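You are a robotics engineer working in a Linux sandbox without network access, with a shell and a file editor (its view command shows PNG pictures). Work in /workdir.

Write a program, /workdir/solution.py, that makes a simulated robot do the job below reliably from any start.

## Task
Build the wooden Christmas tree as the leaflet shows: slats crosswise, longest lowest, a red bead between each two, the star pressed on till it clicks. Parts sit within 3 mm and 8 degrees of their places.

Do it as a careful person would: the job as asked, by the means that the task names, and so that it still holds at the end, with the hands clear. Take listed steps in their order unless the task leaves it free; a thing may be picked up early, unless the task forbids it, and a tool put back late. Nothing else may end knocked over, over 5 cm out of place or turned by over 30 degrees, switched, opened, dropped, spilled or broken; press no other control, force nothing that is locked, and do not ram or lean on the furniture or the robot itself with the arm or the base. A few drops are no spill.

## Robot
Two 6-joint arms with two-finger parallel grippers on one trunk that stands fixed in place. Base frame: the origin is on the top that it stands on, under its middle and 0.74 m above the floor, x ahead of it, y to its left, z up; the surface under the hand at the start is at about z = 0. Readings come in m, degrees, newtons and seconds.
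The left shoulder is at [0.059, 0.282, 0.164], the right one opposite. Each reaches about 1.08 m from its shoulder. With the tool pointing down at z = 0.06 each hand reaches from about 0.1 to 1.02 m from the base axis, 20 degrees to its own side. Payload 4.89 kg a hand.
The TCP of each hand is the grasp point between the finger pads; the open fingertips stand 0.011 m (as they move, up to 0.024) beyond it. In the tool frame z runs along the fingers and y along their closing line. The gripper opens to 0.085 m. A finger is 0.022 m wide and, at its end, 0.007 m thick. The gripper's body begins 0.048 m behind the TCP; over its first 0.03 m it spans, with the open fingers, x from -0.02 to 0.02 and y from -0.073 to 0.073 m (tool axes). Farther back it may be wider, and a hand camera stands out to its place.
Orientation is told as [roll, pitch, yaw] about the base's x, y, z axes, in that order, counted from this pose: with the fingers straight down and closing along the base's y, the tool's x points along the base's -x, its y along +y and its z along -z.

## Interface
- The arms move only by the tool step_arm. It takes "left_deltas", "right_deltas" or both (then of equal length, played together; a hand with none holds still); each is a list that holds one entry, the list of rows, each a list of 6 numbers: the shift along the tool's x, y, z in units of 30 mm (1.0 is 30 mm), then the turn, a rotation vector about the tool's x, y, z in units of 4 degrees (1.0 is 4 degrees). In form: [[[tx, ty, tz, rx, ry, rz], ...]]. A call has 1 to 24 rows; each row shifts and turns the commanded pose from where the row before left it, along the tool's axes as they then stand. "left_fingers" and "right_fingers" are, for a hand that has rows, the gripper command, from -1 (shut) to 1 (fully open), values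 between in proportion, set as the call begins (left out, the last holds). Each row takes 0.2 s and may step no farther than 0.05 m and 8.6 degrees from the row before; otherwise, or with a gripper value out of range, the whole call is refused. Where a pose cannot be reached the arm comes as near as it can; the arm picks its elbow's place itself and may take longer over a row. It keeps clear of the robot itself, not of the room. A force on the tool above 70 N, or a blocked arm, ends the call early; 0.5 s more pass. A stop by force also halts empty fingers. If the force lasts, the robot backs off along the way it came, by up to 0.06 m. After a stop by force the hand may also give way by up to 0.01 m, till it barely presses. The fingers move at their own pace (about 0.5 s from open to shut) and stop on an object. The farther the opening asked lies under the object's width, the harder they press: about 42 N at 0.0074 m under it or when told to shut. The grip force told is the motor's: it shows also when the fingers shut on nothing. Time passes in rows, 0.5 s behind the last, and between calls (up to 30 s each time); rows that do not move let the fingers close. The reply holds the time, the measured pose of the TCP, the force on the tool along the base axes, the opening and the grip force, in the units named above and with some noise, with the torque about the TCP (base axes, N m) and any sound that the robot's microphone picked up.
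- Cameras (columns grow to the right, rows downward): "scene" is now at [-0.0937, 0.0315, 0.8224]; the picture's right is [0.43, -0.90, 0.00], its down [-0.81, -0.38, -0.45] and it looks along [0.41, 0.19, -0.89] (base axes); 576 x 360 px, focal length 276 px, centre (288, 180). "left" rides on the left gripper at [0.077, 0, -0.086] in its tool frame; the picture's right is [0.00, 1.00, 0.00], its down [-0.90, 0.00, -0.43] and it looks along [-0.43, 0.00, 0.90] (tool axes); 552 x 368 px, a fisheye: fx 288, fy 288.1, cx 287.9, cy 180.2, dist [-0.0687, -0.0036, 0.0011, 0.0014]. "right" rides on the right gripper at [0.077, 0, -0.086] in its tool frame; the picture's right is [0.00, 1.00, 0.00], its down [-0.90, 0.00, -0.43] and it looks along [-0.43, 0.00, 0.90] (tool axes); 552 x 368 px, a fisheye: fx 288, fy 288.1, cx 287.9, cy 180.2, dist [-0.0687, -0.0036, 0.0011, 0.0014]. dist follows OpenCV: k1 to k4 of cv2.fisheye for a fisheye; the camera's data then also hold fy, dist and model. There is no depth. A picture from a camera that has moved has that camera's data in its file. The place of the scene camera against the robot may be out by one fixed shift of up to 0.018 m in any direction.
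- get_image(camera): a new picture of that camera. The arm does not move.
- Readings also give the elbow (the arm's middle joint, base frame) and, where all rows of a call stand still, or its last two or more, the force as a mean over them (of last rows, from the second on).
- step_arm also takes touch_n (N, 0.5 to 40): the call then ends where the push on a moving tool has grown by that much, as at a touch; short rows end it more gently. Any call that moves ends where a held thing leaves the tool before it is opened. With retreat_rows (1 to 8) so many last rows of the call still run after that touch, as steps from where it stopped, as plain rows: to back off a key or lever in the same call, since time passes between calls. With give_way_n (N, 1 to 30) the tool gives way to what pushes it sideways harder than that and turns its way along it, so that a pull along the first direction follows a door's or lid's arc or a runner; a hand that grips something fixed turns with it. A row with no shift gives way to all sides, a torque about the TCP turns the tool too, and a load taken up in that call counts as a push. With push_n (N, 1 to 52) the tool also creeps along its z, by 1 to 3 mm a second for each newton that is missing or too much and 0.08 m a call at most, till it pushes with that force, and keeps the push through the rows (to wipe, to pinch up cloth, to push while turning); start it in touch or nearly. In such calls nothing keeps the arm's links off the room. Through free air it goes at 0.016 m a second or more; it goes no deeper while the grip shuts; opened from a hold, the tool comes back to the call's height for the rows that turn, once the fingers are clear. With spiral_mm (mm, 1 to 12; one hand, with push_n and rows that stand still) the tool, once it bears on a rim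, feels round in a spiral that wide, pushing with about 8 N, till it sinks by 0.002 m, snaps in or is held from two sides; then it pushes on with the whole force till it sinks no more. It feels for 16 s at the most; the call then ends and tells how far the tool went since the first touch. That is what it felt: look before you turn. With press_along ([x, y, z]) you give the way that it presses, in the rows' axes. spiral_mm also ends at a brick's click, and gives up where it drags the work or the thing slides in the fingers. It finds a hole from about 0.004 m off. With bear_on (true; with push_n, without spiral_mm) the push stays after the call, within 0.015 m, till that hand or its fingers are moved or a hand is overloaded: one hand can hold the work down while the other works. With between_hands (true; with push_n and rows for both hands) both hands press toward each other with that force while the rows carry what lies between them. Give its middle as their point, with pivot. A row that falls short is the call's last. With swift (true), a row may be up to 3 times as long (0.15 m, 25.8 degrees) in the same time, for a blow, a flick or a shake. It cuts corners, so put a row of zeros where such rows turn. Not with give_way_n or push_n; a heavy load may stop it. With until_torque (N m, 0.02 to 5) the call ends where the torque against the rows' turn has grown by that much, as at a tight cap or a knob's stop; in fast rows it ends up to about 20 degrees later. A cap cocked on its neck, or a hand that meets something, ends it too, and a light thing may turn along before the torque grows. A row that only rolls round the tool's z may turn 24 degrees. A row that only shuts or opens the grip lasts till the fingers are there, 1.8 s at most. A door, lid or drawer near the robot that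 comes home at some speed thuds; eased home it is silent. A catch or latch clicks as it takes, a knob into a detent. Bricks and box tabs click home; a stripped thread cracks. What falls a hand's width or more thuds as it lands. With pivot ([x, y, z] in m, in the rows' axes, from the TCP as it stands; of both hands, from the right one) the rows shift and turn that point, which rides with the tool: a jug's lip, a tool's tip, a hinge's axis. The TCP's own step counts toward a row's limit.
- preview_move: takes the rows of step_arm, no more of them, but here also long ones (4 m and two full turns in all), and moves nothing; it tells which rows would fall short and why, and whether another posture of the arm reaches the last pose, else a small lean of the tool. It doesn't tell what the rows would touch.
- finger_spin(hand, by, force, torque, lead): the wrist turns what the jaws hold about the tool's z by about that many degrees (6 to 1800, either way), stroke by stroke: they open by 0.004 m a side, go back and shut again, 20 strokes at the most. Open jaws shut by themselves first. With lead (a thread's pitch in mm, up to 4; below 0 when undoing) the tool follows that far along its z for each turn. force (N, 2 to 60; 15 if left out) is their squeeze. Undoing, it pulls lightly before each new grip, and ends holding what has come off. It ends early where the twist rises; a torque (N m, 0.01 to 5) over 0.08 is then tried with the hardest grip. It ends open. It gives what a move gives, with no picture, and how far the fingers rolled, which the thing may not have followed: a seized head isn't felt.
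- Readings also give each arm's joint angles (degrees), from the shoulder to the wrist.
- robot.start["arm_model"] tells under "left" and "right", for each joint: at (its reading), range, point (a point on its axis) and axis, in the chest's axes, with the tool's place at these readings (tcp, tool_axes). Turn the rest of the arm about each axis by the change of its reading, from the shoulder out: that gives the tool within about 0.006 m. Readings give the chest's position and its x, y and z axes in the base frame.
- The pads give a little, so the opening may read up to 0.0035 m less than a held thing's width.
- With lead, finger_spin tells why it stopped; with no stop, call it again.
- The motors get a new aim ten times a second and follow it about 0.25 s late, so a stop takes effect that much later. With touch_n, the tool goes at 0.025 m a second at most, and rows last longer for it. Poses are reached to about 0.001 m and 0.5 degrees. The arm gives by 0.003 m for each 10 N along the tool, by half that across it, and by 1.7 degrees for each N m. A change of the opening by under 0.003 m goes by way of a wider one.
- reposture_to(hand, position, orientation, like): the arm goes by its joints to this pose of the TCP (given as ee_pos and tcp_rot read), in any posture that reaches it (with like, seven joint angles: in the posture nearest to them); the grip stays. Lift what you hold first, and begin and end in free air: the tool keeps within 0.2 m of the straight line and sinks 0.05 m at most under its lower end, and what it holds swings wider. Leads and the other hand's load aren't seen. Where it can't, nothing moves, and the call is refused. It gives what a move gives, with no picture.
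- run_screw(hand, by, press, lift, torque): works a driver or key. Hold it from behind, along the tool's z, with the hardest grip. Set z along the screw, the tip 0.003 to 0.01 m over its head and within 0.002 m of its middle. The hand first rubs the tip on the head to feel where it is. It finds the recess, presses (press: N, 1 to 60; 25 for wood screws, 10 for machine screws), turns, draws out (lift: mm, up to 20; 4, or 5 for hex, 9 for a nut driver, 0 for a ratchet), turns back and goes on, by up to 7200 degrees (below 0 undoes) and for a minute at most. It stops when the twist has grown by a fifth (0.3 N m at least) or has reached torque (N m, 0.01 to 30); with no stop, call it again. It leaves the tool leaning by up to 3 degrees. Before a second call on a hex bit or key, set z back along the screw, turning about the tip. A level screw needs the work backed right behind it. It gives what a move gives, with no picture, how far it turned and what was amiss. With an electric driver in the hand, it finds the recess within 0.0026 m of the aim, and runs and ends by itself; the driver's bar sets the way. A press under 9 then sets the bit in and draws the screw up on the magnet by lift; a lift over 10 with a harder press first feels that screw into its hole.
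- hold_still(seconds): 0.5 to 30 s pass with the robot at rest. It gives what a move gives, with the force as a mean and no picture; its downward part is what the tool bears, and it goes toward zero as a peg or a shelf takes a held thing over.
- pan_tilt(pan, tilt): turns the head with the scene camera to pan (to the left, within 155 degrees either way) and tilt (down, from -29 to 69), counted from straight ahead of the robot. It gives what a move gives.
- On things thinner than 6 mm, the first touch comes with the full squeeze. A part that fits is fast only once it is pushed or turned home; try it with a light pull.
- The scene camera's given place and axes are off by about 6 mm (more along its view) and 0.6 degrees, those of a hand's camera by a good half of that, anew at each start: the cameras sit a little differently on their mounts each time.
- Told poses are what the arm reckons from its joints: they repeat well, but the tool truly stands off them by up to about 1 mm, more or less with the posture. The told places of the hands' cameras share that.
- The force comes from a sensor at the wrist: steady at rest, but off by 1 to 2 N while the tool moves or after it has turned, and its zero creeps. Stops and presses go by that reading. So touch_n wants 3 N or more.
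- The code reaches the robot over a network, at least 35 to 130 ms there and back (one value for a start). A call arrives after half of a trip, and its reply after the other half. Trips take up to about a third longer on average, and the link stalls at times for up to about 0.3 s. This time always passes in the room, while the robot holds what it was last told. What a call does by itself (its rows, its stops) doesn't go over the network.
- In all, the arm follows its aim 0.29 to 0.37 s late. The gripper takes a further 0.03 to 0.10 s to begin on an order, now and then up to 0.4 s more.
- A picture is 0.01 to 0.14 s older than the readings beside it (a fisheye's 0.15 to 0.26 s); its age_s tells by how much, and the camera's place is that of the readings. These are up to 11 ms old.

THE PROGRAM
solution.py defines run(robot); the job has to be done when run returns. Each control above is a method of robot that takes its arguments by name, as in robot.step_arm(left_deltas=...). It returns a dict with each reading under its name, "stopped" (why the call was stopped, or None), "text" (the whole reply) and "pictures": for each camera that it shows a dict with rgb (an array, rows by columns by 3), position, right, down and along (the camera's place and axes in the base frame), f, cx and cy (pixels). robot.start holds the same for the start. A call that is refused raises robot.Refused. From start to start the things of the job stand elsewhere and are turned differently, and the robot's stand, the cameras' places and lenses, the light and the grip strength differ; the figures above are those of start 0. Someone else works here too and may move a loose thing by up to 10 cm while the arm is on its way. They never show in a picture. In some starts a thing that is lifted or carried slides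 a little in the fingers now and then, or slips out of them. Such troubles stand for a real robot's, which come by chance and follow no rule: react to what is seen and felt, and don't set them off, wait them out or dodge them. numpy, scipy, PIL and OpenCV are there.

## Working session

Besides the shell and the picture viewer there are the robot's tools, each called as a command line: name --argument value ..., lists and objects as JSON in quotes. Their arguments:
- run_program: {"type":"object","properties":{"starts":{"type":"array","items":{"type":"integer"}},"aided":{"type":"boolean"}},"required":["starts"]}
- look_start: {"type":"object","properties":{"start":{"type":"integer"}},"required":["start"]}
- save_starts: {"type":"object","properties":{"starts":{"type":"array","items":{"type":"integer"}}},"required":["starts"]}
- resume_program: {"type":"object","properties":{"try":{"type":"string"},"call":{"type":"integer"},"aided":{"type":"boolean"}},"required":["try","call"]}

Start 0 reads:
time: 0.0
left_ee_pos: [0.5124, 0.2821, 0.2717]
left_tcp_rot: [0.0, 0.1, 0.1]
left_ft_force: [0.0, 0.0, 0.0]
left_moment: [0.0, 0.0, 0.0]
left_finger_gap: 0.0852
left_finger_force: 0.1
left_joint angles: [0.5, -4.2, 0.0, 105.1, 100.8, 90.0, 0.5]
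left_elbow: [0.0289, 0.413, 0.588]
right_ee_pos: [0.5126, -0.2818, 0.2715]
right_tcp_rot: [0.0, 0.1, -0.1]
right_ft_force: [0.0, 0.0, 0.0]
right_moment: [0.0, 0.0, 0.0]
right_finger_gap: 0.0852
right_finger_force: 0.1
right_joint angles: [0.5, -4.1, 0.0, 105.0, 100.8, 90.0, 0.6]
right_elbow: [0.0299, -0.413, 0.5879]
chest position: [0.0, 0.0001, 0.1641]
chest axes: [[1.0, 0.0, 0.0], [0.0, 1.0, 0.0], [0.0, 0.0, 1.0]]
head pan, tilt: [25.4, 63.3]
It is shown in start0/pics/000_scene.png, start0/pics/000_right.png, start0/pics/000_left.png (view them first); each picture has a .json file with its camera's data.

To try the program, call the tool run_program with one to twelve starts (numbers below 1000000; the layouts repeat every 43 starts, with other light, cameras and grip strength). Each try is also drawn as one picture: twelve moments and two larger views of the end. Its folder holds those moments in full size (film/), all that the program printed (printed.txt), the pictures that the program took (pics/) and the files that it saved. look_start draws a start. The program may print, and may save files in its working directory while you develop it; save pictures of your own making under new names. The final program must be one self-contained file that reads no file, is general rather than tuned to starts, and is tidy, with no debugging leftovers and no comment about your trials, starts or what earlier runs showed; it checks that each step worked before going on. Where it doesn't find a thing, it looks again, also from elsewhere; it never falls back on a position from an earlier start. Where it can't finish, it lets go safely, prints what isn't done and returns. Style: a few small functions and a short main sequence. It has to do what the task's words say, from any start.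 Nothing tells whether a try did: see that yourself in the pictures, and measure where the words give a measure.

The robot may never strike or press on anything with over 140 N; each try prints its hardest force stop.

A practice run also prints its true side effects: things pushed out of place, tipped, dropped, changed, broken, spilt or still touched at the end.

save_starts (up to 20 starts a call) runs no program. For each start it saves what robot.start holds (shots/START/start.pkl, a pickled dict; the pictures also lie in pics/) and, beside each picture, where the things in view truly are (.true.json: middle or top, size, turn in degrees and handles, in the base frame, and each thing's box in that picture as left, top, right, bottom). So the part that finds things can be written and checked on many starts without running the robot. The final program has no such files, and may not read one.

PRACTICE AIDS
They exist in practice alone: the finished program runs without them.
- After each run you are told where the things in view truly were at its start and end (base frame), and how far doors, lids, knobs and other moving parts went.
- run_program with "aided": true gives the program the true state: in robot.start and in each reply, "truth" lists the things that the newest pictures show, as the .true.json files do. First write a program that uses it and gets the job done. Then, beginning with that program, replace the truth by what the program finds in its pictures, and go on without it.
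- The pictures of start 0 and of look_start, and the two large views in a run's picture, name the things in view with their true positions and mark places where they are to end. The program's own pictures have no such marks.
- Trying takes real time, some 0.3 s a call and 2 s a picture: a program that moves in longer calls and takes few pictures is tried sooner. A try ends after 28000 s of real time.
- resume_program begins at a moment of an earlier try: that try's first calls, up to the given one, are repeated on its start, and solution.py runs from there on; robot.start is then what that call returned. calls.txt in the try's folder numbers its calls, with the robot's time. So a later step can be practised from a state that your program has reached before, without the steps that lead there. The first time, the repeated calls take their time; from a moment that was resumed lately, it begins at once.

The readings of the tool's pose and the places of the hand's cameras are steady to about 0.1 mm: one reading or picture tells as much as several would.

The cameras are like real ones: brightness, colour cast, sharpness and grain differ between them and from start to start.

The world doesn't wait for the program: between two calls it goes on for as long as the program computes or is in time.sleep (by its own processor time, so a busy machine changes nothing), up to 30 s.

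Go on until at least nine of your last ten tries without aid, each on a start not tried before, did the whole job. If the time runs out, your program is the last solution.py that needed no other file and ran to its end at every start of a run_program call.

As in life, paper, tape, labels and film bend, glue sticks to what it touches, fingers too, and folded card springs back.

```bash
cd /workdir; ls -laR . | head -50; for f in start0/pics/*.json; do echo $f; cat $f; echo; done; nproc; free -g; python3 -V; pip list 2>/dev/null
```

```text
.:
total 16
drwxr-xr-x  4 agent agent 4096 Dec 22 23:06 .
drwxr-xr-x 22 root  root  4096 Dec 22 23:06 ..
drwxr-xr-x  2 agent agent 4096 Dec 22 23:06 pics
drwxr-xr-x  3 agent agent 4096 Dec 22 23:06 start0

./pics:
total 8
drwxr-xr-x 2 agent agent 4096 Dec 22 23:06 .
drwxr-xr-x 4 agent agent 4096 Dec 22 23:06 ..

./start0:
total 12
drwxr-xr-x 3 agent agent 4096 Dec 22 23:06 .
drwxr-xr-x 4 agent agent 4096 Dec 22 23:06 ..
drwxr-xr-x 2 agent agent 4096 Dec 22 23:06 pics

./start0/pics:
total 800
drwxr-xr-x 2 agent agent   4096 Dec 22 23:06 .
drwxr-xr-x 3 agent agent   4096 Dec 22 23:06 ..
-rw-r--r-- 1 agent agent    272 Jan  1  1970 000_left.json
-rw-r--r-- 1 agent agent 252719 Jan  1  1970 000_left.png
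-rw-r--r-- 1 agent agent    272 Jan  1  1970 000_right.json
-rw-r--r-- 1 agent agent 211117 Jan  1  1970 000_right.png
-rw-r--r-- 1 agent agent    199 Jan  1  1970 000_scene.json
-rw-r--r-- 1 agent agent 331354 Jan  1  1970 000_scene.png
start0/pics/000_left.json
{"position": [0.4356, 0.2822, 0.3587], "right": [-0.002, 1.0, -0.0009], "down": [0.9035, 0.0021, 0.4286], "along": [0.4286, 0.0001, -0.9035], "f": 288.0, "cx": 287.9, "cy": 180.2, "fy": 288.1, "dist": [-0.0687, -0.0036, 0.0011, 0.0014], "model": "fisheye", "age_s": 0.157}
start0/pics/000_right.json
{"position": [0.4364, -0.2802, 0.358], "right": [0.0003, 1.0, 0.0006], "down": [0.9039, -0.0005, 0.4277], "along": [0.4277, 0.0004, -0.9039], "f": 288.0, "cx": 287.9, "cy": 180.2, "fy": 288.1, "dist": [-0.0687, -0.0036, 0.0011, 0.0014], "model": "fisheye", "age_s": 0.237}
start0/pics/000_scene.json
{"position": [-0.0937, 0.0315, 0.8224], "right": [0.4292, -0.9032, 0.0], "down": [-0.8073, -0.3836, -0.4486], "along": [0.4052, 0.1925, -0.8938], "f": 275.6, "cx": 288.0, "cy": 180.0, "age_s": 0.029}
2
               total        used        free      shared  buff/cache   available
Mem:               3           0           3           0           0           3
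Swap:              0           0           0
Python 3.13.15
```

View /workdir/start0/pics/000_scene.png

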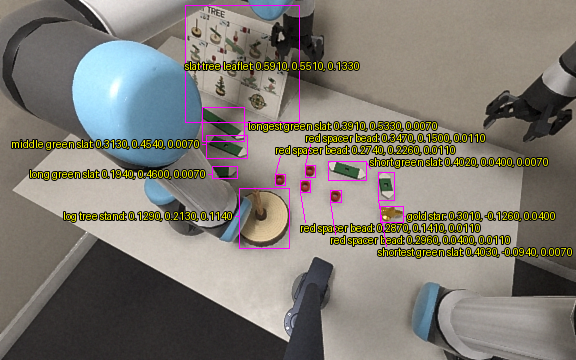

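View /workdir/start0/pics/000_right.png

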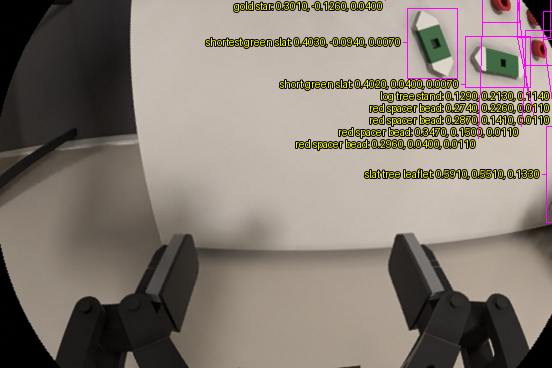

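View /workdir/start0/pics/000_left.png

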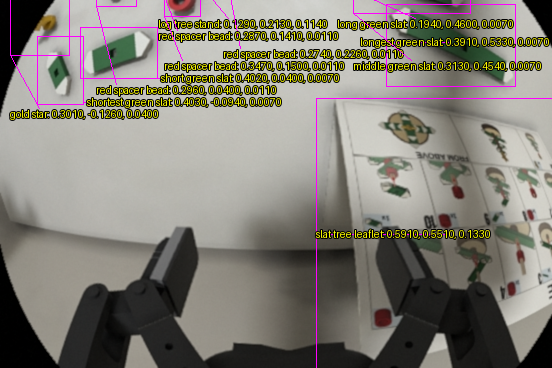

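save_starts --starts '[0,1,2,3,4,5,6,7,8,9,10,11,12,13,14,15,16,17,18,19]'

```text
shots/0: start.pkl, pics/000_scene.true.json, pics/000_right.true.json, pics/000_left.true.json
shots/1: start.pkl, pics/000_scene.true.json, pics/000_right.true.json, pics/000_left.true.json
shots/2: start.pkl, pics/000_scene.true.json, pics/000_right.true.json, pics/000_left.true.json
shots/3: start.pkl, pics/000_scene.true.json, pics/000_right.true.json, pics/000_left.true.json
shots/4: start.pkl, pics/000_scene.true.json, pics/000_right.true.json, pics/000_left.true.json
shots/5: start.pkl, pics/000_scene.true.json, pics/000_right.true.json, pics/000_left.true.json
shots/6: start.pkl, pics/000_scene.true.json, pics/000_right.true.json, pics/000_left.true.json
shots/7: start.pkl, pics/000_scene.true.json, pics/000_right.true.json, pics/000_left.true.json
shots/8: start.pkl, pics/000_scene.true.json, pics/000_right.true.json, pics/000_left.true.json
shots/9: start.pkl, pics/000_scene.true.json, pics/000_right.true.json, pics/000_left.true.json
shots/10: start.pkl, pics/000_scene.true.json, pics/000_right.true.json, pics/000_left.true.json
shots/11: start.pkl, pics/000_scene.true.json, pics/000_right.true.json, pics/000_left.true.json
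shots/12: start.pkl, pics/000_scene.true.json, pics/000_right.true.json, pics/000_left.true.json
shots/13: start.pkl, pics/000_scene.true.json, pics/000_right.true.json, pics/000_left.true.json
shots/14: start.pkl, pics/000_scene.true.json, pics/000_right.true.json, pics/000_left.true.json
shots/15: start.pkl, pics/000_scene.true.json, pics/000_right.true.json, pics/000_left.true.json
shots/16: start.pkl, pics/000_scene.true.json, pics/000_right.true.json, pics/000_left.true.json
shots/17: start.pkl, pics/000_scene.true.json, pics/000_right.true.json, pics/000_left.true.json
shots/18: start.pkl, pics/000_scene.true.json, pics/000_right.true.json, pics/000_left.true.json
shots/19: start.pkl, pics/000_scene.true.json, pics/000_right.true.json, pics/000_left.true.json
```

look_start --start 1

```text
time: 0.0
left_ee_pos: [0.5219, 0.206, 0.2628]
left_tcp_rot: [0.0, 0.0, 0.0]
left_ft_force: [0.0, 0.0, 0.0]
left_moment: [0.0, 0.0, 0.0]
left_finger_gap: 0.0851
left_finger_force: 0.0
left_joint angles: [9.6, 1.1, 0.0, 101.3, 102.4, 90.0, 9.6]
left_elbow: [0.0669, 0.412, 0.589]
right_ee_pos: [0.5433, -0.2436, 0.2592]
right_tcp_rot: [0.1, 0.0, 0.0]
right_ft_force: [0.0, 0.0, 0.0]
right_moment: [0.0, 0.0, 0.0]
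right_finger_gap: 0.0851
right_finger_force: 0.0
right_joint angles: [4.9, 2.0, 0.0, 100.9, 102.9, 89.9, 4.9]
right_elbow: [0.074, -0.412, 0.589]
chest position: [-0.0, -0.0, 0.1642]
chest axes: [[1.0, -0.0002, 0.0], [0.0002, 1.0, 0.0], [0.0, 0.0, 1.0]]
head pan, tilt: [14.2, 59.3]
pictures: runs/002_start1/pics/000_scene.png, runs/002_start1/pics/000_right.png, runs/002_start1/pics/000_left.png
```

```bash
cd /workdir; cat shots/0/pics/000_scene.true.json; echo; python3 -c "
import pickle
d=pickle.load(open('shots/0/start.pkl','rb'))
for k,v in d.items():
    if k=='pictures':
        for c,p in v.items(): print(c,{a:(b if a!='rgb' else b.shape) for a,b in p.items()})
    else: print(k,repr(v))
"; python3 -c "import numpy,scipy,cv2,PIL;print(numpy.__version__,scipy.__version__,cv2.__version__,PIL.__version__)"; python3 -c "import matplotlib"; which gcc cc
```

```text
{"time_s": 0.0, "things": [{"name": "log tree stand", "centre": [0.129, 0.213, 0.114], "size": [0.164, 0.164, 0.228], "yaw": 176.0, "tilt": 0, "foot_top_z": [0.0, 0.228], "box": [239, 188, 289, 248]}, {"name": "longest green slat", "centre": [0.391, 0.533, 0.007], "size": [0.24, 0.036, 0.013], "yaw": -101.0, "tilt": 0, "foot_top_z": [0.0, 0.013], "box": [202, 107, 244, 141]}, {"name": "red spacer bead", "centre": [0.274, 0.226, 0.011], "size": [0.033, 0.033, 0.021], "yaw": -11.0, "tilt": 0, "foot_top_z": [0.0, 0.021], "box": [275, 174, 285, 185]}, {"name": "long green slat", "centre": [0.194, 0.46, 0.007], "size": [0.2, 0.036, 0.013], "yaw": -62.0, "tilt": 0, "foot_top_z": [0.0, 0.013], "box": [212, 166, 237, 178]}, {"name": "red spacer bead", "centre": [0.287, 0.141, 0.011], "size": [0.033, 0.033, 0.021], "yaw": -88.0, "tilt": 0, "foot_top_z": [0.0, 0.021], "box": [300, 180, 310, 192]}, {"name": "middle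 green slat", "centre": [0.313, 0.454, 0.007], "size": [0.165, 0.036, 0.013], "yaw": -90.0, "tilt": 0, "foot_top_z": [0.0, 0.013], "box": [206, 135, 247, 158]}, {"name": "red spacer bead", "centre": [0.347, 0.15, 0.011], "size": [0.033, 0.033, 0.021], "yaw": -91.0, "tilt": 0, "foot_top_z": [0.0, 0.021], "box": [305, 165, 315, 177]}, {"name": "short green slat", "centre": [0.402, 0.04, 0.007], "size": [0.13, 0.036, 0.013], "yaw": -85.0, "tilt": 0, "foot_top_z": [0.0, 0.013], "box": [328, 161, 366, 180]}, {"name": "red spacer bead", "centre": [0.296, 0.04, 0.011], "size": [0.033, 0.033, 0.021], "yaw": 139.0, "tilt": 0, "foot_top_z": [0.0, 0.021], "box": [330, 190, 341, 202]}, {"name": "shortest green slat", "centre": [0.403, -0.094, 0.007], "size": [0.095, 0.036, 0.013], "yaw": -153.0, "tilt": 0, "foot_top_z": [0.0, 0.013], "box": [378, 172, 394, 200]}, {"name": "gold star", "centre": [0.301, -0.126, 0.04], "size": [0.065, 0.028, 0.08], "yaw": -78.0, "tilt": 0, "foot_top_z": [0.0, 0.08], "box": [380, 206, 403, 222]}, {"name": "slat tree leaflet", "centre": [0.591, 0.551, 0.133], "size": [0.42, 0.193, 0.265], "yaw": -92.0, "tilt": 0, "foot_top_z": [0.0, 0.265], "box": [185, 5, 299, 122]}]}
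stopped None
text 'time: 0.0\nleft_ee_pos: [0.5124, 0.2821, 0.2717]\nleft_tcp_rot: [0.0, 0.1, 0.1]\nleft_ft_force: [0.0, 0.0, 0.0]\nleft_moment: [0.0, 0.0, 0.0]\nleft_finger_gap: 0.0852\nleft_finger_force: 0.1\nleft_joint angles: [0.5, -4.2, 0.0, 105.1, 100.8, 90.0, 0.5]\nleft_elbow: [0.0289, 0.413, 0.588]\nright_ee_pos: [0.5126, -0.2818, 0.2715]\nright_tcp_rot: [0.0, 0.1, -0.1]\nright_ft_force: [0.0, 0.0, 0.0]\nright_moment: [0.0, 0.0, 0.0]\nright_finger_gap: 0.0852\nright_finger_force: 0.1\nright_joint angles: [0.5, -4.1, 0.0, 105.0, 100.8, 90.0, 0.6]\nright_elbow: [0.0299, -0.413, 0.5879]\nchest position: [0.0, 0.0001, 0.1641]\nchest axes: [[1.0, 0.0, 0.0], [0.0, 1.0, 0.0], [0.0, 0.0, 1.0]]\nhead pan, tilt: [25.4, 63.3]'
time 0.0
left_ee_pos [0.5124, 0.2821, 0.2717]
left_tcp_rot [0.0, 0.1, 0.1]
left_ft_force [0.0, 0.0, 0.0]
left_moment [0.0, 0.0, 0.0]
left_finger_gap 0.0852
left_finger_force 0.1
left_joint angles [0.5, -4.2, 0.0, 105.1, 100.8, 90.0, 0.5]
left_elbow [0.0289, 0.413, 0.588]
right_ee_pos [0.5126, -0.2818, 0.2715]
right_tcp_rot [0.0, 0.1, -0.1]
right_ft_force [0.0, 0.0, 0.0]
right_moment [0.0, 0.0, 0.0]
right_finger_gap 0.0852
right_finger_force 0.1
right_joint angles [0.5, -4.1, 0.0, 105.0, 100.8, 90.0, 0.6]
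right_elbow [0.0299, -0.413, 0.5879]
chest position [0.0, 0.0001, 0.1641]
chest axes [[1.0, 0.0, 0.0], [0.0, 1.0, 0.0], [0.0, 0.0, 1.0]]
head pan, tilt [25.4, 63.3]
scene {'position': array([-0.0937,  0.0315,  0.8224]), 'right': array([ 0.4292, -0.9032,  0.    ]), 'down': array([-0.8073, -0.3836, -0.4486]), 'along': array([ 0.4052,  0.1925, -0.8938]), 'f': 275.6, 'cx': 288.0, 'cy': 180.0, 'age_s': 0.029, 'rgb': (360, 576, 3)}
right {'position': array([ 0.4364, -0.2802,  0.358 ]), 'right': array([3.e-04, 1.e+00, 6.e-04]), 'down': array([ 9.039e-01, -5.000e-04,  4.277e-01]), 'along': array([ 4.277e-01,  4.000e-04, -9.039e-01]), 'f': 288.0, 'cx': 287.9, 'cy': 180.2, 'fy': 288.1, 'dist': array([-0.0687, -0.0036,  0.0011,  0.0014]), 'model': 'fisheye', 'age_s': 0.237, 'rgb': (368, 552, 3)}
left {'position': array([0.4356, 0.2822, 0.3587]), 'right': array([-2.e-03,  1.e+00, -9.e-04]), 'down': array([0.9035, 0.0021, 0.4286]), 'along': array([ 4.286e-01,  1.000e-04, -9.035e-01]), 'f': 288.0, 'cx': 287.9, 'cy': 180.2, 'fy': 288.1, 'dist': array([-0.0687, -0.0036,  0.0011,  0.0014]), 'model': 'fisheye', 'age_s': 0.157, 'rgb': (368, 552, 3)}
arm_model {'left': {'at': [0.47, -4.19, 0.0, 105.07, 100.82, 89.96, 0.52], 'range': [[-170.0, 170.0], [-95.0, 112.0], [0.0, 0.0], [2.0, 164.0], [-66.0, 273.0], [-170.0, 170.0], [-175.0, 175.0]], 'point': [[0.06, 0.42, 0.0], [0.0589, 0.282, 0.0], [0.0589, 0.282, 0.0], [0.0289, 0.4133, 0.4239], [0.4138, 0.4101, 0.3499], [0.4128, 0.2831, 0.3499], [0.5127, 0.2822, 0.2498]], 'axis': [[0.0, 0.0, -1.0], [0.0082, 1.0, 0.0], [0.0, 0.0, 0.0], [0.0082, 1.0, 0.0], [-0.0082, -1.0, 0.0], [1.0, -0.0082, -0.0011], [0.0011, 0.0007, 1.0]], 'slides': [False, False, False, False, False, False, False], 'tcp': [0.5125, 0.2821, 0.1077], 'tool_axes': [[-1.0, -0.0009,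 0.0011], [-0.0009, 1.0, -0.0007], [-0.0011, -0.0007, -1.0]]}, 'right': {'at': [0.53, -4.1, 0.0, 104.99, 100.76, 89.97, 0.59], 'range': [[-170.0, 170.0], [-95.0, 112.0], [0.0, 0.0], [2.0, 164.0], [-66.0, 273.0], [-170.0, 170.0], [-175.0, 175.0]], 'point': [[0.06, -0.42, 0.0], [0.0587, -0.282, 0.0], [0.0587, -0.282, 0.0], [0.0295, -0.4133, 0.4239], [0.4145, -0.4097, 0.3499], [0.4133, -0.2827, 0.3499], [0.5131, -0.2818, 0.2497]], 'axis': [[0.0, 0.0, 1.0], [-0.0092, 1.0, 0.0], [0.0, 0.0, 0.0], [-0.0092, 1.0, 0.0], [0.0092, -1.0, 0.0], [-1.0, -0.0092, 0.0021], [-0.0021, 0.0005, -1.0]], 'slides': [False, False, False, False, False, False, False], 'tcp': [0.5128, -0.2817, 0.1077], 'tool_axes': [[-1.0, 0.0011, 0.0021], [0.0011, 1.0, 0.0005], [-0.0021, 0.0005, -1.0]]}}
2.3.5 1.16.1 4.12.0 12.3.0Traceback (most recent call last):
  File "<string>", line 1, in <module>
    import matplotlib
ModuleNotFoundError: No module named 'matplotlib'
which: no gcc in (/usr/local/sbin:/usr/local/bin:/usr/sbin:/usr/bin:/sbin:/bin)
which: no cc in (/usr/local/sbin:/usr/local/bin:/usr/sbin:/usr/bin:/sbin:/bin)
```

View /workdir/runs/002_start1/pics/000_scene.png

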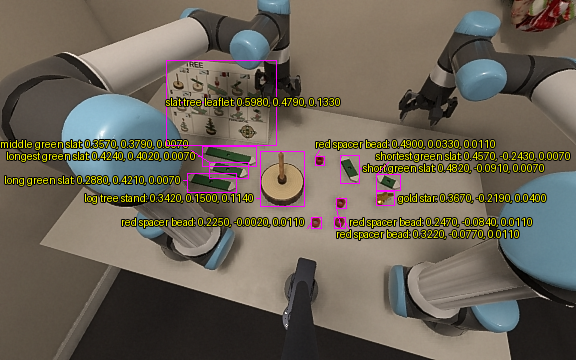

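```bash
cd /workdir; mkdir -p dev; cat > dev/tab.py <<'E'
import json,pickle,glob,sys
import numpy as np, cv2
for s in range(20):
    T={}
    for c in ['scene','left','right']:
        for t in json.load(open(f'shots/{s}/pics/000_{c}.true.json'))['things']:
            T[(t['name'],tuple(t['centre']))]=t
    d=pickle.load(open(f'shots/{s}/start.pkl','rb'))
    print('start',s,d['left_ee_pos'],d['right_ee_pos'],d['head pan, tilt'],d['pictures']['scene']['position'],d['pictures']['scene']['f'], d['chest position'])
    for t in T.values(): print('   ',t['name'],t['centre'],t['size'],t['yaw'],t['tilt'])
ims=[pickle.load(open(f'shots/{s}/start.pkl','rb'))['pictures']['scene']['rgb'] for s in range(20)]
for k in range(2):
    a=ims[k*10:k*10+9]
    cv2.imwrite(f'dev/tile{k}.png',np.vstack([np.hstack(a[i*3:i*3+3]) for i in range(3)])[:,:,::-1])
E
python3 dev/tab.py
```

```text
start 0 [0.5124, 0.2821, 0.2717] [0.5126, -0.2818, 0.2715] [25.4, 63.3] [-0.0937  0.0315  0.8224] 275.6 [0.0, 0.0001, 0.1641]
    log tree stand [0.129, 0.213, 0.114] [0.164, 0.164, 0.228] 176.0 0
    longest green slat [0.391, 0.533, 0.007] [0.24, 0.036, 0.013] -101.0 0
    red spacer bead [0.274, 0.226, 0.011] [0.033, 0.033, 0.021] -11.0 0
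    long green slat [0.194, 0.46, 0.007] [0.2, 0.036, 0.013] -62.0 0
    red spacer bead [0.287, 0.141, 0.011] [0.033, 0.033, 0.021] -88.0 0
    middle green slat [0.313, 0.454, 0.007] [0.165, 0.036, 0.013] -90.0 0
    red spacer bead [0.347, 0.15, 0.011] [0.033, 0.033, 0.021] -91.0 0
    short green slat [0.402, 0.04, 0.007] [0.13, 0.036, 0.013] -85.0 0
    red spacer bead [0.296, 0.04, 0.011] [0.033, 0.033, 0.021] 139.0 0
    shortest green slat [0.403, -0.094, 0.007] [0.095, 0.036, 0.013] -153.0 0
    gold star [0.301, -0.126, 0.04] [0.065, 0.028, 0.08] -78.0 0
    slat tree leaflet [0.591, 0.551, 0.133] [0.42, 0.193, 0.265] -92.0 0
start 1 [0.5219, 0.206, 0.2628] [0.5433, -0.2436, 0.2592] [14.2, 59.3] [-0.0828  0.0196  0.8278] 242.0 [-0.0, -0.0, 0.1642]
    log tree stand [0.342, 0.15, 0.114] [0.164, 0.164, 0.228] 67.0 0
    longest green slat [0.424, 0.402, 0.007] [0.24, 0.036, 0.013] -91.0 0
    red spacer bead [0.225, -0.002, 0.011] [0.033, 0.033, 0.021] -154.0 0
    long green slat [0.288, 0.421, 0.007] [0.2, 0.036, 0.013] -90.0 0
    red spacer bead [0.247, -0.084, 0.011] [0.033, 0.033, 0.021] 177.0 0
    middle green slat [0.357, 0.379, 0.007] [0.165, 0.036, 0.013] -92.0 0
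    red spacer bead [0.49, 0.033, 0.011] [0.033, 0.033, 0.021] -102.0 0
    short green slat [0.482, -0.091, 0.007] [0.13, 0.036, 0.013] 33.0 0
    red spacer bead [0.322, -0.077, 0.011] [0.033, 0.033, 0.021] -62.0 0
    shortest green slat [0.457, -0.243, 0.007] [0.095, 0.036, 0.013] -106.0 0
    gold star [0.367, -0.219, 0.04] [0.065, 0.028, 0.08] -70.0 0
    slat tree leaflet [0.598, 0.479, 0.133] [0.42, 0.193, 0.265] -85.0 0
start 2 [0.48, 0.4097, 0.2696] [0.5423, -0.1437, 0.3194] [21.3, 62.7] [-0.0907  0.027   0.8233] 283.4 [0.0001, 0.0, 0.1638]
    log tree stand [0.216, 0.209, 0.114] [0.164, 0.164, 0.228] 31.0 0
    longest green slat [0.381, 0.468, 0.007] [0.24, 0.036, 0.013] -91.0 0
    red spacer bead [0.224, 0.053, 0.011] [0.033, 0.033, 0.021] 29.0 0
    long green slat [0.241, 0.488, 0.007] [0.2, 0.036, 0.013] -95.0 0
    red spacer bead [0.142, 0.051, 0.011] [0.033, 0.033, 0.021] -104.0 0
    middle green slat [0.307, 0.478, 0.007] [0.165, 0.036, 0.013] -86.0 0
    red spacer bead [0.377, 0.111, 0.011] [0.033, 0.033, 0.021] 112.0 0
    short green slat [0.416, -0.04, 0.007] [0.13, 0.036, 0.013] -60.0 0
    red spacer bead [0.252, -0.066, 0.011] [0.033, 0.033, 0.021] -63.0 0
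    shortest green slat [0.431, -0.2, 0.007] [0.095, 0.036, 0.013] -122.0 0
    gold star [0.249, -0.187, 0.04] [0.065, 0.028, 0.08] -56.0 0
    slat tree leaflet [0.542, 0.483, 0.133] [0.42, 0.193, 0.265] -93.0 0
start 3 [0.6297, 0.3276, 0.2692] [0.5333, -0.1736, 0.3538] [4.2, 59.9] [-0.0814  0.0057  0.8271] 235.4 [0.0, 0.0001, 0.164]
    log tree stand [0.396, 0.156, 0.114] [0.164, 0.164, 0.228] -102.0 0
    longest green slat [0.467, 0.406, 0.007] [0.24, 0.036, 0.013] -94.0 0
    red spacer bead [0.289, -0.013, 0.011] [0.033, 0.033, 0.021] -72.0 0
    long green slat [0.178, 0.343, 0.007] [0.2, 0.036, 0.013] 92.0 0
    red spacer bead [0.414, -0.031, 0.011] [0.033, 0.033, 0.021] -95.0 0
    middle green slat [0.35, 0.404, 0.007] [0.165, 0.036, 0.013] 72.0 0
    red spacer bead [0.358, -0.009, 0.011] [0.033, 0.033, 0.021] -88.0 0
    short green slat [0.517, -0.031, 0.007] [0.13, 0.036, 0.013] 103.0 0
    red spacer bead [0.352, -0.067, 0.011] [0.033, 0.033, 0.021] -100.0 0
    shortest green slat [0.338, -0.261, 0.007] [0.095, 0.036, 0.013] 177.0 0
    gold star [0.254, -0.188, 0.04] [0.065, 0.028, 0.08] -136.0 0
    slat tree leaflet [0.619, 0.385, 0.133] [0.42, 0.193, 0.265] -94.0 0
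start 4 [0.5815, 0.2181, 0.2834] [0.5995, -0.2344, 0.3438] [7.3, 60.5] [-0.0828  0.01    0.8263] 234.1 [-0.0001, -0.0001, 0.1639]
    log tree stand [0.365, 0.149, 0.114] [0.164, 0.164, 0.228] 145.0 0
    longest green slat [0.434, 0.428, 0.007] [0.24, 0.036, 0.013] -97.0 0
    red spacer bead [0.174, 0.108, 0.011] [0.033, 0.033, 0.021] -90.0 0
    long green slat [0.208, 0.281, 0.007] [0.2, 0.036, 0.013] -86.0 0
    red spacer bead [0.311, -0.137, 0.011] [0.033, 0.033, 0.021] -121.0 0
    middle green slat [0.323, 0.377, 0.007] [0.165, 0.036, 0.013] -113.0 0
    red spacer bead [0.303, -0.005, 0.011] [0.033, 0.033, 0.021] 148.0 0
    short green slat [0.452, -0.081, 0.007] [0.13, 0.036, 0.013] 148.0 0
    red spacer bead [0.308, -0.07, 0.011] [0.033, 0.033, 0.021] -95.0 0
    shortest green slat [0.439, -0.264, 0.007] [0.095, 0.036, 0.013] -71.0 0
    gold star [0.183, -0.096, 0.04] [0.065, 0.028, 0.08] -113.0 0
    slat tree leaflet [0.594, 0.276, 0.133] [0.42, 0.193, 0.265] -90.0 0
start 5 [0.4908, 0.2714, 0.3536] [0.6491, -0.3034, 0.2718] [30.3, 57.4] [-0.0889  0.0417  0.8306] 275.2 [-0.0, -0.0, 0.164]
    log tree stand [0.329, 0.126, 0.114] [0.164, 0.164, 0.228] 7.0 0
    longest green slat [0.47, 0.355, 0.007] [0.24, 0.036, 0.013] -87.0 0
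    red spacer bead [0.186, 0.072, 0.011] [0.033, 0.033, 0.021] -100.0 0
    long green slat [0.213, 0.347, 0.007] [0.2, 0.036, 0.013] -52.0 0
    red spacer bead [0.331, -0.125, 0.011] [0.033, 0.033, 0.021] -99.0 0
    middle green slat [0.37, 0.399, 0.007] [0.165, 0.036, 0.013] 108.0 0
    red spacer bead [0.425, -0.025, 0.011] [0.033, 0.033, 0.021] -102.0 0
    short green slat [0.498, 0.017, 0.007] [0.13, 0.036, 0.013] -108.0 0
    red spacer bead [0.359, -0.035, 0.011] [0.033, 0.033, 0.021] 72.0 0
    shortest green slat [0.51, -0.176, 0.007] [0.095, 0.036, 0.013] 22.0 0
    gold star [0.219, -0.079, 0.04] [0.065, 0.028, 0.08] -119.0 0
    slat tree leaflet [0.625, 0.391, 0.133] [0.42, 0.193, 0.265] -84.0 0
start 6 [0.5176, 0.2152, 0.3157] [0.5386, -0.155, 0.2884] [11.8, 57.2] [-0.0791  0.0169  0.8308] 241.4 [0.0001, -0.0001, 0.1643]
    log tree stand [0.429, 0.144, 0.114] [0.164, 0.164, 0.228] -169.0 0
    longest green slat [0.453, 0.391, 0.007] [0.24, 0.036, 0.013] -105.0 0
    red spacer bead [0.225, 0.047, 0.011] [0.033, 0.033, 0.021] -60.0 0
    long green slat [0.275, 0.364, 0.007] [0.2, 0.036, 0.013] -79.0 0
    red spacer bead [0.254, -0.023, 0.011] [0.033, 0.033, 0.021] -121.0 0
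    middle green slat [0.36, 0.44, 0.007] [0.165, 0.036, 0.013] -94.0 0
    red spacer bead [0.286, 0.079, 0.011] [0.033, 0.033, 0.021] -92.0 0
    short green slat [0.447, -0.074, 0.007] [0.13, 0.036, 0.013] -56.0 0
    red spacer bead [0.332, -0.105, 0.011] [0.033, 0.033, 0.021] -89.0 0
    shortest green slat [0.401, -0.224, 0.007] [0.095, 0.036, 0.013] -135.0 0
    gold star [0.298, -0.21, 0.04] [0.065, 0.028, 0.08] -71.0 0
    slat tree leaflet [0.624, 0.467, 0.133] [0.42, 0.193, 0.265] -89.0 0
start 7 [0.5603, 0.2505, 0.3268] [0.5056, -0.2429, 0.3212] [33.2, 65.2] [-0.1011  0.0386  0.8201] 253.1 [0.0001, 0.0002, 0.164]
    log tree stand [0.26, 0.157, 0.114] [0.164, 0.164, 0.228] -87.0 0
    longest green slat [0.424, 0.434, 0.007] [0.24, 0.036, 0.013] -92.0 0
    red spacer bead [0.299, 0.012, 0.011] [0.033, 0.033, 0.021] -54.0 0
    long green slat [0.243, 0.394, 0.007] [0.2, 0.036, 0.013] 75.0 0
    red spacer bead [0.199, -0.072, 0.011] [0.033, 0.033, 0.021] 57.0 0
    middle green slat [0.351, 0.364, 0.007] [0.165, 0.036, 0.013] -98.0 0
    red spacer bead [0.375, 0.005, 0.011] [0.033, 0.033, 0.021] -84.0 0
    short green slat [0.575, 0.013, 0.007] [0.13, 0.036, 0.013] -57.0 0
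    red spacer bead [0.265, -0.06, 0.011] [0.033, 0.033, 0.021] -65.0 0
    shortest green slat [0.454, -0.125, 0.007] [0.095, 0.036, 0.013] -106.0 0
    gold star [0.349, -0.157, 0.04] [0.065, 0.028, 0.08] -107.0 0
    slat tree leaflet [0.594, 0.417, 0.133] [0.42, 0.193, 0.265] -92.0 0
start 8 [0.5382, 0.1609, 0.2864] [0.4644, -0.3149, 0.2943] [2.1, 62.9] [-0.0859  0.0028  0.8231] 279.5 [-0.0001, -0.0001, 0.164]
    log tree stand [0.338, 0.075, 0.114] [0.164, 0.164, 0.228] -91.0 0
    longest green slat [0.394, 0.306, 0.007] [0.24, 0.036, 0.013] -89.0 0
    red spacer bead [0.177, -0.028, 0.011] [0.033, 0.033, 0.021] 98.0 0
    long green slat [0.111, 0.251, 0.007] [0.2, 0.036, 0.013] -69.0 0
    red spacer bead [0.137, -0.094, 0.011] [0.033, 0.033, 0.021] -80.0 0
    middle green slat [0.253, 0.298, 0.007] [0.165, 0.036, 0.013] 61.0 0
    red spacer bead [0.285, -0.054, 0.011] [0.033, 0.033, 0.021] -127.0 0
    short green slat [0.507, -0.033, 0.007] [0.13, 0.036, 0.013] -65.0 0
    red spacer bead [0.358, -0.094, 0.011] [0.033, 0.033, 0.021] -167.0 0
    shortest green slat [0.477, -0.186, 0.007] [0.095, 0.036, 0.013] -69.0 0
    gold star [0.148, -0.167, 0.04] [0.065, 0.028, 0.08] -94.0 0
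    slat tree leaflet [0.562, 0.266, 0.133] [0.42, 0.193, 0.265] -93.0 0
start 9 [0.5755, 0.2311, 0.3317] [0.618, -0.3126, 0.2997] [14.0, 59.3] [-0.0827  0.0193  0.8279] 228.5 [0.0, -0.0001, 0.164]
    log tree stand [0.387, 0.12, 0.114] [0.164, 0.164, 0.228] -4.0 0
    longest green slat [0.451, 0.385, 0.007] [0.24, 0.036, 0.013] -94.0 0
    red spacer bead [0.233, 0.014, 0.011] [0.033, 0.033, 0.021] -67.0 0
    long green slat [0.204, 0.283, 0.007] [0.2, 0.036, 0.013] -75.0 0
    red spacer bead [0.228, -0.097, 0.011] [0.033, 0.033, 0.021] 30.0 0
    middle green slat [0.35, 0.346, 0.007] [0.165, 0.036, 0.013] -82.0 0
    red spacer bead [0.376, -0.003, 0.011] [0.033, 0.033, 0.021] -82.0 0
    short green slat [0.458, -0.077, 0.007] [0.13, 0.036, 0.013] -88.0 0
    red spacer bead [0.32, -0.025, 0.011] [0.033, 0.033, 0.021] -21.0 0
    shortest green slat [0.55, -0.196, 0.007] [0.095, 0.036, 0.013] -53.0 0
    gold star [0.331, -0.218, 0.04] [0.065, 0.028, 0.08] -58.0 0
    slat tree leaflet [0.637, 0.365, 0.133] [0.42, 0.193, 0.265] -89.0 0
start 10 [0.5355, 0.2862, 0.3336] [0.5674, -0.2557, 0.3313] [8.1, 61.9] [-0.085   0.0107  0.8244] 257.9 [-0.0001, 0.0, 0.1641]
    log tree stand [0.313, 0.128, 0.114] [0.164, 0.164, 0.228] 106.0 0
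    longest green slat [0.436, 0.4, 0.007] [0.24, 0.036, 0.013] -96.0 0
    red spacer bead [0.159, 0.058, 0.011] [0.033, 0.033, 0.021] -88.0 0
    long green slat [0.228, 0.381, 0.007] [0.2, 0.036, 0.013] -103.0 0
    red spacer bead [0.302, -0.085, 0.011] [0.033, 0.033, 0.021] -92.0 0
    middle green slat [0.325, 0.448, 0.007] [0.165, 0.036, 0.013] -86.0 0
    red spacer bead [0.475, 0.017, 0.011] [0.033, 0.033, 0.021] -78.0 0
    short green slat [0.588, 0.041, 0.007] [0.13, 0.036, 0.013] -71.0 0
    red spacer bead [0.395, -0.023, 0.011] [0.033, 0.033, 0.021] -115.0 0
    shortest green slat [0.56, -0.112, 0.007] [0.095, 0.036, 0.013] 121.0 0
    gold star [0.314, -0.168, 0.04] [0.065, 0.028, 0.08] -91.0 0
    slat tree leaflet [0.637, 0.381, 0.133] [0.42, 0.193, 0.265] -87.0 0
start 11 [0.6442, 0.3596, 0.3252] [0.5918, -0.1334, 0.3085] [17.1, 54.6] [-0.0774  0.0254  0.8347] 263.8 [-0.0, 0.0001, 0.1638]
    log tree stand [0.311, 0.202, 0.114] [0.164, 0.164, 0.228] -11.0 0
    longest green slat [0.431, 0.436, 0.007] [0.24, 0.036, 0.013] -83.0 0
    red spacer bead [0.147, 0.1, 0.011] [0.033, 0.033, 0.021] -84.0 0
    long green slat [0.224, 0.427, 0.007] [0.2, 0.036, 0.013] -59.0 0
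    red spacer bead [0.156, 0.025, 0.011] [0.033, 0.033, 0.021] -94.0 0
    middle green slat [0.362, 0.42, 0.007] [0.165, 0.036, 0.013] -90.0 0
    red spacer bead [0.253, -0.012, 0.011] [0.033, 0.033, 0.021] -81.0 0
    short green slat [0.487, -0.045, 0.007] [0.13, 0.036, 0.013] -114.0 0
    red spacer bead [0.313, -0.044, 0.011] [0.033, 0.033, 0.021] 26.0 0
    shortest green slat [0.522, -0.24, 0.007] [0.095, 0.036, 0.013] 100.0 0
    gold star [0.41, -0.197, 0.04] [0.065, 0.028, 0.08] -54.0 0
    slat tree leaflet [0.598, 0.284, 0.133] [0.42, 0.193, 0.265] -91.0 0
start 12 [0.5069, 0.2406, 0.3407] [0.6307, -0.2625, 0.2831] [11.5, 60.9] [-0.0843  0.0154  0.8258] 266.8 [0.0001, 0.0, 0.1641]
    log tree stand [0.348, 0.15, 0.114] [0.164, 0.164, 0.228] -102.0 0
    longest green slat [0.425, 0.386, 0.007] [0.24, 0.036, 0.013] -94.0 0
    red spacer bead [0.184, 0.031, 0.011] [0.033, 0.033, 0.021] -104.0 0
    long green slat [0.209, 0.376, 0.007] [0.2, 0.036, 0.013] -130.0 0
    red spacer bead [0.193, -0.083, 0.011] [0.033, 0.033, 0.021] -78.0 0
    middle green slat [0.337, 0.37, 0.007] [0.165, 0.036, 0.013] -88.0 0
    red spacer bead [0.29, -0.004, 0.011] [0.033, 0.033, 0.021] -58.0 0
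    short green slat [0.516, 0.015, 0.007] [0.13, 0.036, 0.013] -59.0 0
    red spacer bead [0.313, -0.123, 0.011] [0.033, 0.033, 0.021] 117.0 0
    shortest green slat [0.551, -0.179, 0.007] [0.095, 0.036, 0.013] -102.0 0
    gold star [0.387, -0.236, 0.04] [0.065, 0.028, 0.08] -105.0 0
    slat tree leaflet [0.611, 0.335, 0.133] [0.42, 0.193, 0.265] -98.0 0
start 13 [0.5197, 0.4806, 0.3282] [0.4741, -0.0011, 0.2592] [14.2, 60.3] [-0.0842  0.0191  0.8264] 290.7 [-0.0001, 0.0, 0.164]
    log tree stand [0.278, 0.271, 0.114] [0.164, 0.164, 0.228] 119.0 0
    longest green slat [0.446, 0.457, 0.007] [0.24, 0.036, 0.013] -88.0 0
    red spacer bead [0.197, 0.116, 0.011] [0.033, 0.033, 0.021] 152.0 0
    long green slat [0.271, 0.503, 0.007] [0.2, 0.036, 0.013] -96.0 0
    red spacer bead [0.259, 0.059, 0.011] [0.033, 0.033, 0.021] -91.0 0
    middle green slat [0.37, 0.545, 0.007] [0.165, 0.036, 0.013] 80.0 0
    red spacer bead [0.353, 0.089, 0.011] [0.033, 0.033, 0.021] -89.0 0
    short green slat [0.566, 0.108, 0.007] [0.13, 0.036, 0.013] -72.0 0
    red spacer bead [0.341, 0.0, 0.011] [0.033, 0.033, 0.021] -29.0 0
    shortest green slat [0.455, -0.184, 0.007] [0.095, 0.036, 0.013] -116.0 0
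    gold star [0.422, -0.039, 0.04] [0.065, 0.028, 0.08] -92.0 0
    slat tree leaflet [0.636, 0.454, 0.133] [0.42, 0.193, 0.265] -95.0 0
start 14 [0.5113, 0.2307, 0.3107] [0.5192, -0.2127, 0.3187] [26.3, 57.4] [-0.0861  0.0365  0.8305] 266.6 [-0.0, -0.0001, 0.1642]
    log tree stand [0.28, 0.156, 0.114] [0.164, 0.164, 0.228] -73.0 0
    longest green slat [0.459, 0.354, 0.007] [0.24, 0.036, 0.013] -91.0 0
    red spacer bead [0.25, 0.008, 0.011] [0.033, 0.033, 0.021] 10.0 0
    long green slat [0.209, 0.386, 0.007] [0.2, 0.036, 0.013] -110.0 0
    red spacer bead [0.268, -0.066, 0.011] [0.033, 0.033, 0.021] -87.0 0
    middle green slat [0.374, 0.441, 0.007] [0.165, 0.036, 0.013] -107.0 0
    red spacer bead [0.471, 0.036, 0.011] [0.033, 0.033, 0.021] 38.0 0
    short green slat [0.441, -0.119, 0.007] [0.13, 0.036, 0.013] -108.0 0
    red spacer bead [0.321, -0.006, 0.011] [0.033, 0.033, 0.021] -20.0 0
    shortest green slat [0.491, -0.25, 0.007] [0.095, 0.036, 0.013] 175.0 0
    gold star [0.186, -0.059, 0.04] [0.065, 0.028, 0.08] -85.0 0
    slat tree leaflet [0.629, 0.328, 0.133] [0.42, 0.193, 0.265] -93.0 0
start 15 [0.5111, 0.2314, 0.2895] [0.5774, -0.2653, 0.2952] [12.5, 64.7] [-0.0905  0.0154  0.8207] 250.2 [-0.0001, 0.0002, 0.164]
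    log tree stand [0.255, 0.168, 0.114] [0.164, 0.164, 0.228] 163.0 0
    longest green slat [0.44, 0.512, 0.007] [0.24, 0.036, 0.013] 90.0 0
    red spacer bead [0.294, -0.021, 0.011] [0.033, 0.033, 0.021] -66.0 0
    long green slat [0.24, 0.416, 0.007] [0.2, 0.036, 0.013] -74.0 0
    red spacer bead [0.205, -0.072, 0.011] [0.033, 0.033, 0.021] -121.0 0
    middle green slat [0.338, 0.409, 0.007] [0.165, 0.036, 0.013] -91.0 0
    red spacer bead [0.385, -0.032, 0.011] [0.033, 0.033, 0.021] -80.0 0
    short green slat [0.548, 0.012, 0.007] [0.13, 0.036, 0.013] -82.0 0
    red spacer bead [0.475, -0.041, 0.011] [0.033, 0.033, 0.021] 134.0 0
    shortest green slat [0.538, -0.251, 0.007] [0.095, 0.036, 0.013] -131.0 0
    gold star [0.288, -0.193, 0.04] [0.065, 0.028, 0.08] -77.0 0
    slat tree leaflet [0.614, 0.472, 0.133] [0.42, 0.193, 0.265] -88.0 0
start 16 [0.5709, 0.4217, 0.3628] [0.5439, -0.1365, 0.2672] [16.2, 58.9] [-0.0829  0.0223  0.8285] 230.3 [-0.0, 0.0001, 0.1639]
    log tree stand [0.393, 0.204, 0.114] [0.164, 0.164, 0.228] 160.0 0
    longest green slat [0.47, 0.484, 0.007] [0.24, 0.036, 0.013] -108.0 0
    red spacer bead [0.171, 0.123, 0.011] [0.033, 0.033, 0.021] -140.0 0
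    long green slat [0.211, 0.466, 0.007] [0.2, 0.036, 0.013] -101.0 0
    red spacer bead [0.221, 0.027, 0.011] [0.033, 0.033, 0.021] 90.0 0
    middle green slat [0.346, 0.452, 0.007] [0.165, 0.036, 0.013] 77.0 0
    red spacer bead [0.24, 0.158, 0.011] [0.033, 0.033, 0.021] -66.0 0
    short green slat [0.547, 0.025, 0.007] [0.13, 0.036, 0.013] -76.0 0
    red spacer bead [0.373, -0.061, 0.011] [0.033, 0.033, 0.021] -55.0 0
    shortest green slat [0.532, -0.122, 0.007] [0.095, 0.036, 0.013] -42.0 0
    gold star [0.32, -0.173, 0.04] [0.065, 0.028, 0.08] -158.0 0
    slat tree leaflet [0.644, 0.372, 0.133] [0.42, 0.193, 0.265] -92.0 0
start 17 [0.5437, 0.1382, 0.2669] [0.6631, -0.4014, 0.2816] [5.4, 61.2] [-0.0836  0.0073  0.8253] 223.6 [0.0001, -0.0001, 0.164]
    log tree stand [0.398, 0.075, 0.114] [0.164, 0.164, 0.228] 93.0 0
    longest green slat [0.452, 0.333, 0.007] [0.24, 0.036, 0.013] -91.0 0
    red spacer bead [0.197, -0.051, 0.011] [0.033, 0.033, 0.021] -96.0 0
    long green slat [0.161, 0.269, 0.007] [0.2, 0.036, 0.013] -127.0 0
    red spacer bead [0.179, -0.131, 0.011] [0.033, 0.033, 0.021] -91.0 0
    middle green slat [0.318, 0.321, 0.007] [0.165, 0.036, 0.013] 121.0 0
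    red spacer bead [0.26, -0.045, 0.011] [0.033, 0.033, 0.021] -129.0 0
    short green slat [0.579, -0.154, 0.007] [0.13, 0.036, 0.013] -100.0 0
    red spacer bead [0.344, -0.193, 0.011] [0.033, 0.033, 0.021] -79.0 0
    shortest green slat [0.551, -0.358, 0.007] [0.095, 0.036, 0.013] 65.0 0
    gold star [0.424, -0.159, 0.04] [0.065, 0.028, 0.08] -126.0 0
    slat tree leaflet [0.613, 0.34, 0.133] [0.42, 0.193, 0.265] -88.0 0
start 18 [0.5442, 0.1357, 0.2991] [0.5222, -0.2049, 0.3486] [16.8, 59.7] [-0.0843  0.0228  0.8273] 294.1 [0.0, -0.0, 0.1638]
    log tree stand [0.311, 0.137, 0.114] [0.164, 0.164, 0.228] -53.0 0
    longest green slat [0.444, 0.408, 0.007] [0.24, 0.036, 0.013] -90.0 0
    red spacer bead [0.286, -0.012, 0.011] [0.033, 0.033, 0.021] -97.0 0
    long green slat [0.249, 0.388, 0.007] [0.2, 0.036, 0.013] -106.0 0
    red spacer bead [0.282, -0.105, 0.011] [0.033, 0.033, 0.021] -127.0 0
    middle green slat [0.332, 0.41, 0.007] [0.165, 0.036, 0.013] -92.0 0
    red spacer bead [0.41, -0.043, 0.011] [0.033, 0.033, 0.021] -104.0 0
    short green slat [0.525, -0.048, 0.007] [0.13, 0.036, 0.013] 101.0 0
    red spacer bead [0.431, -0.1, 0.011] [0.033, 0.033, 0.021] -78.0 0
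    shortest green slat [0.427, -0.181, 0.007] [0.095, 0.036, 0.013] 7.0 0
    gold star [0.298, -0.185, 0.04] [0.065, 0.028, 0.08] -66.0 0
    slat tree leaflet [0.579, 0.371, 0.133] [0.42, 0.193, 0.265] -89.0 0
start 19 [0.6173, 0.1843, 0.2763] [0.5659, -0.3066, 0.2912] [2.5, 60.6] [-0.0823  0.0034  0.8262] 258.7 [-0.0001, 0.0002, 0.164]
    log tree stand [0.389, 0.077, 0.114] [0.164, 0.164, 0.228] -94.0 0
    longest green slat [0.45, 0.333, 0.007] [0.24, 0.036, 0.013] -88.0 0
    red spacer bead [0.18, 0.055, 0.011] [0.033, 0.033, 0.021] -37.0 0
    long green slat [0.278, 0.384, 0.007] [0.2, 0.036, 0.013] -82.0 0
    red spacer bead [0.248, 0.002, 0.011] [0.033, 0.033, 0.021] -115.0 0
    middle green slat [0.377, 0.316, 0.007] [0.165, 0.036, 0.013] 85.0 0
    red spacer bead [0.361, -0.056, 0.011] [0.033, 0.033, 0.021] -82.0 0
    short green slat [0.466, -0.158, 0.007] [0.13, 0.036, 0.013] -90.0 0
    red spacer bead [0.407, -0.155, 0.011] [0.033, 0.033, 0.021] 64.0 0
    shortest green slat [0.449, -0.313, 0.007] [0.095, 0.036, 0.013] 167.0 0
    gold star [0.218, -0.236, 0.04] [0.065, 0.028, 0.08] -87.0 0
    slat tree leaflet [0.596, 0.309, 0.133] [0.42, 0.193, 0.265] -89.0 0
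```

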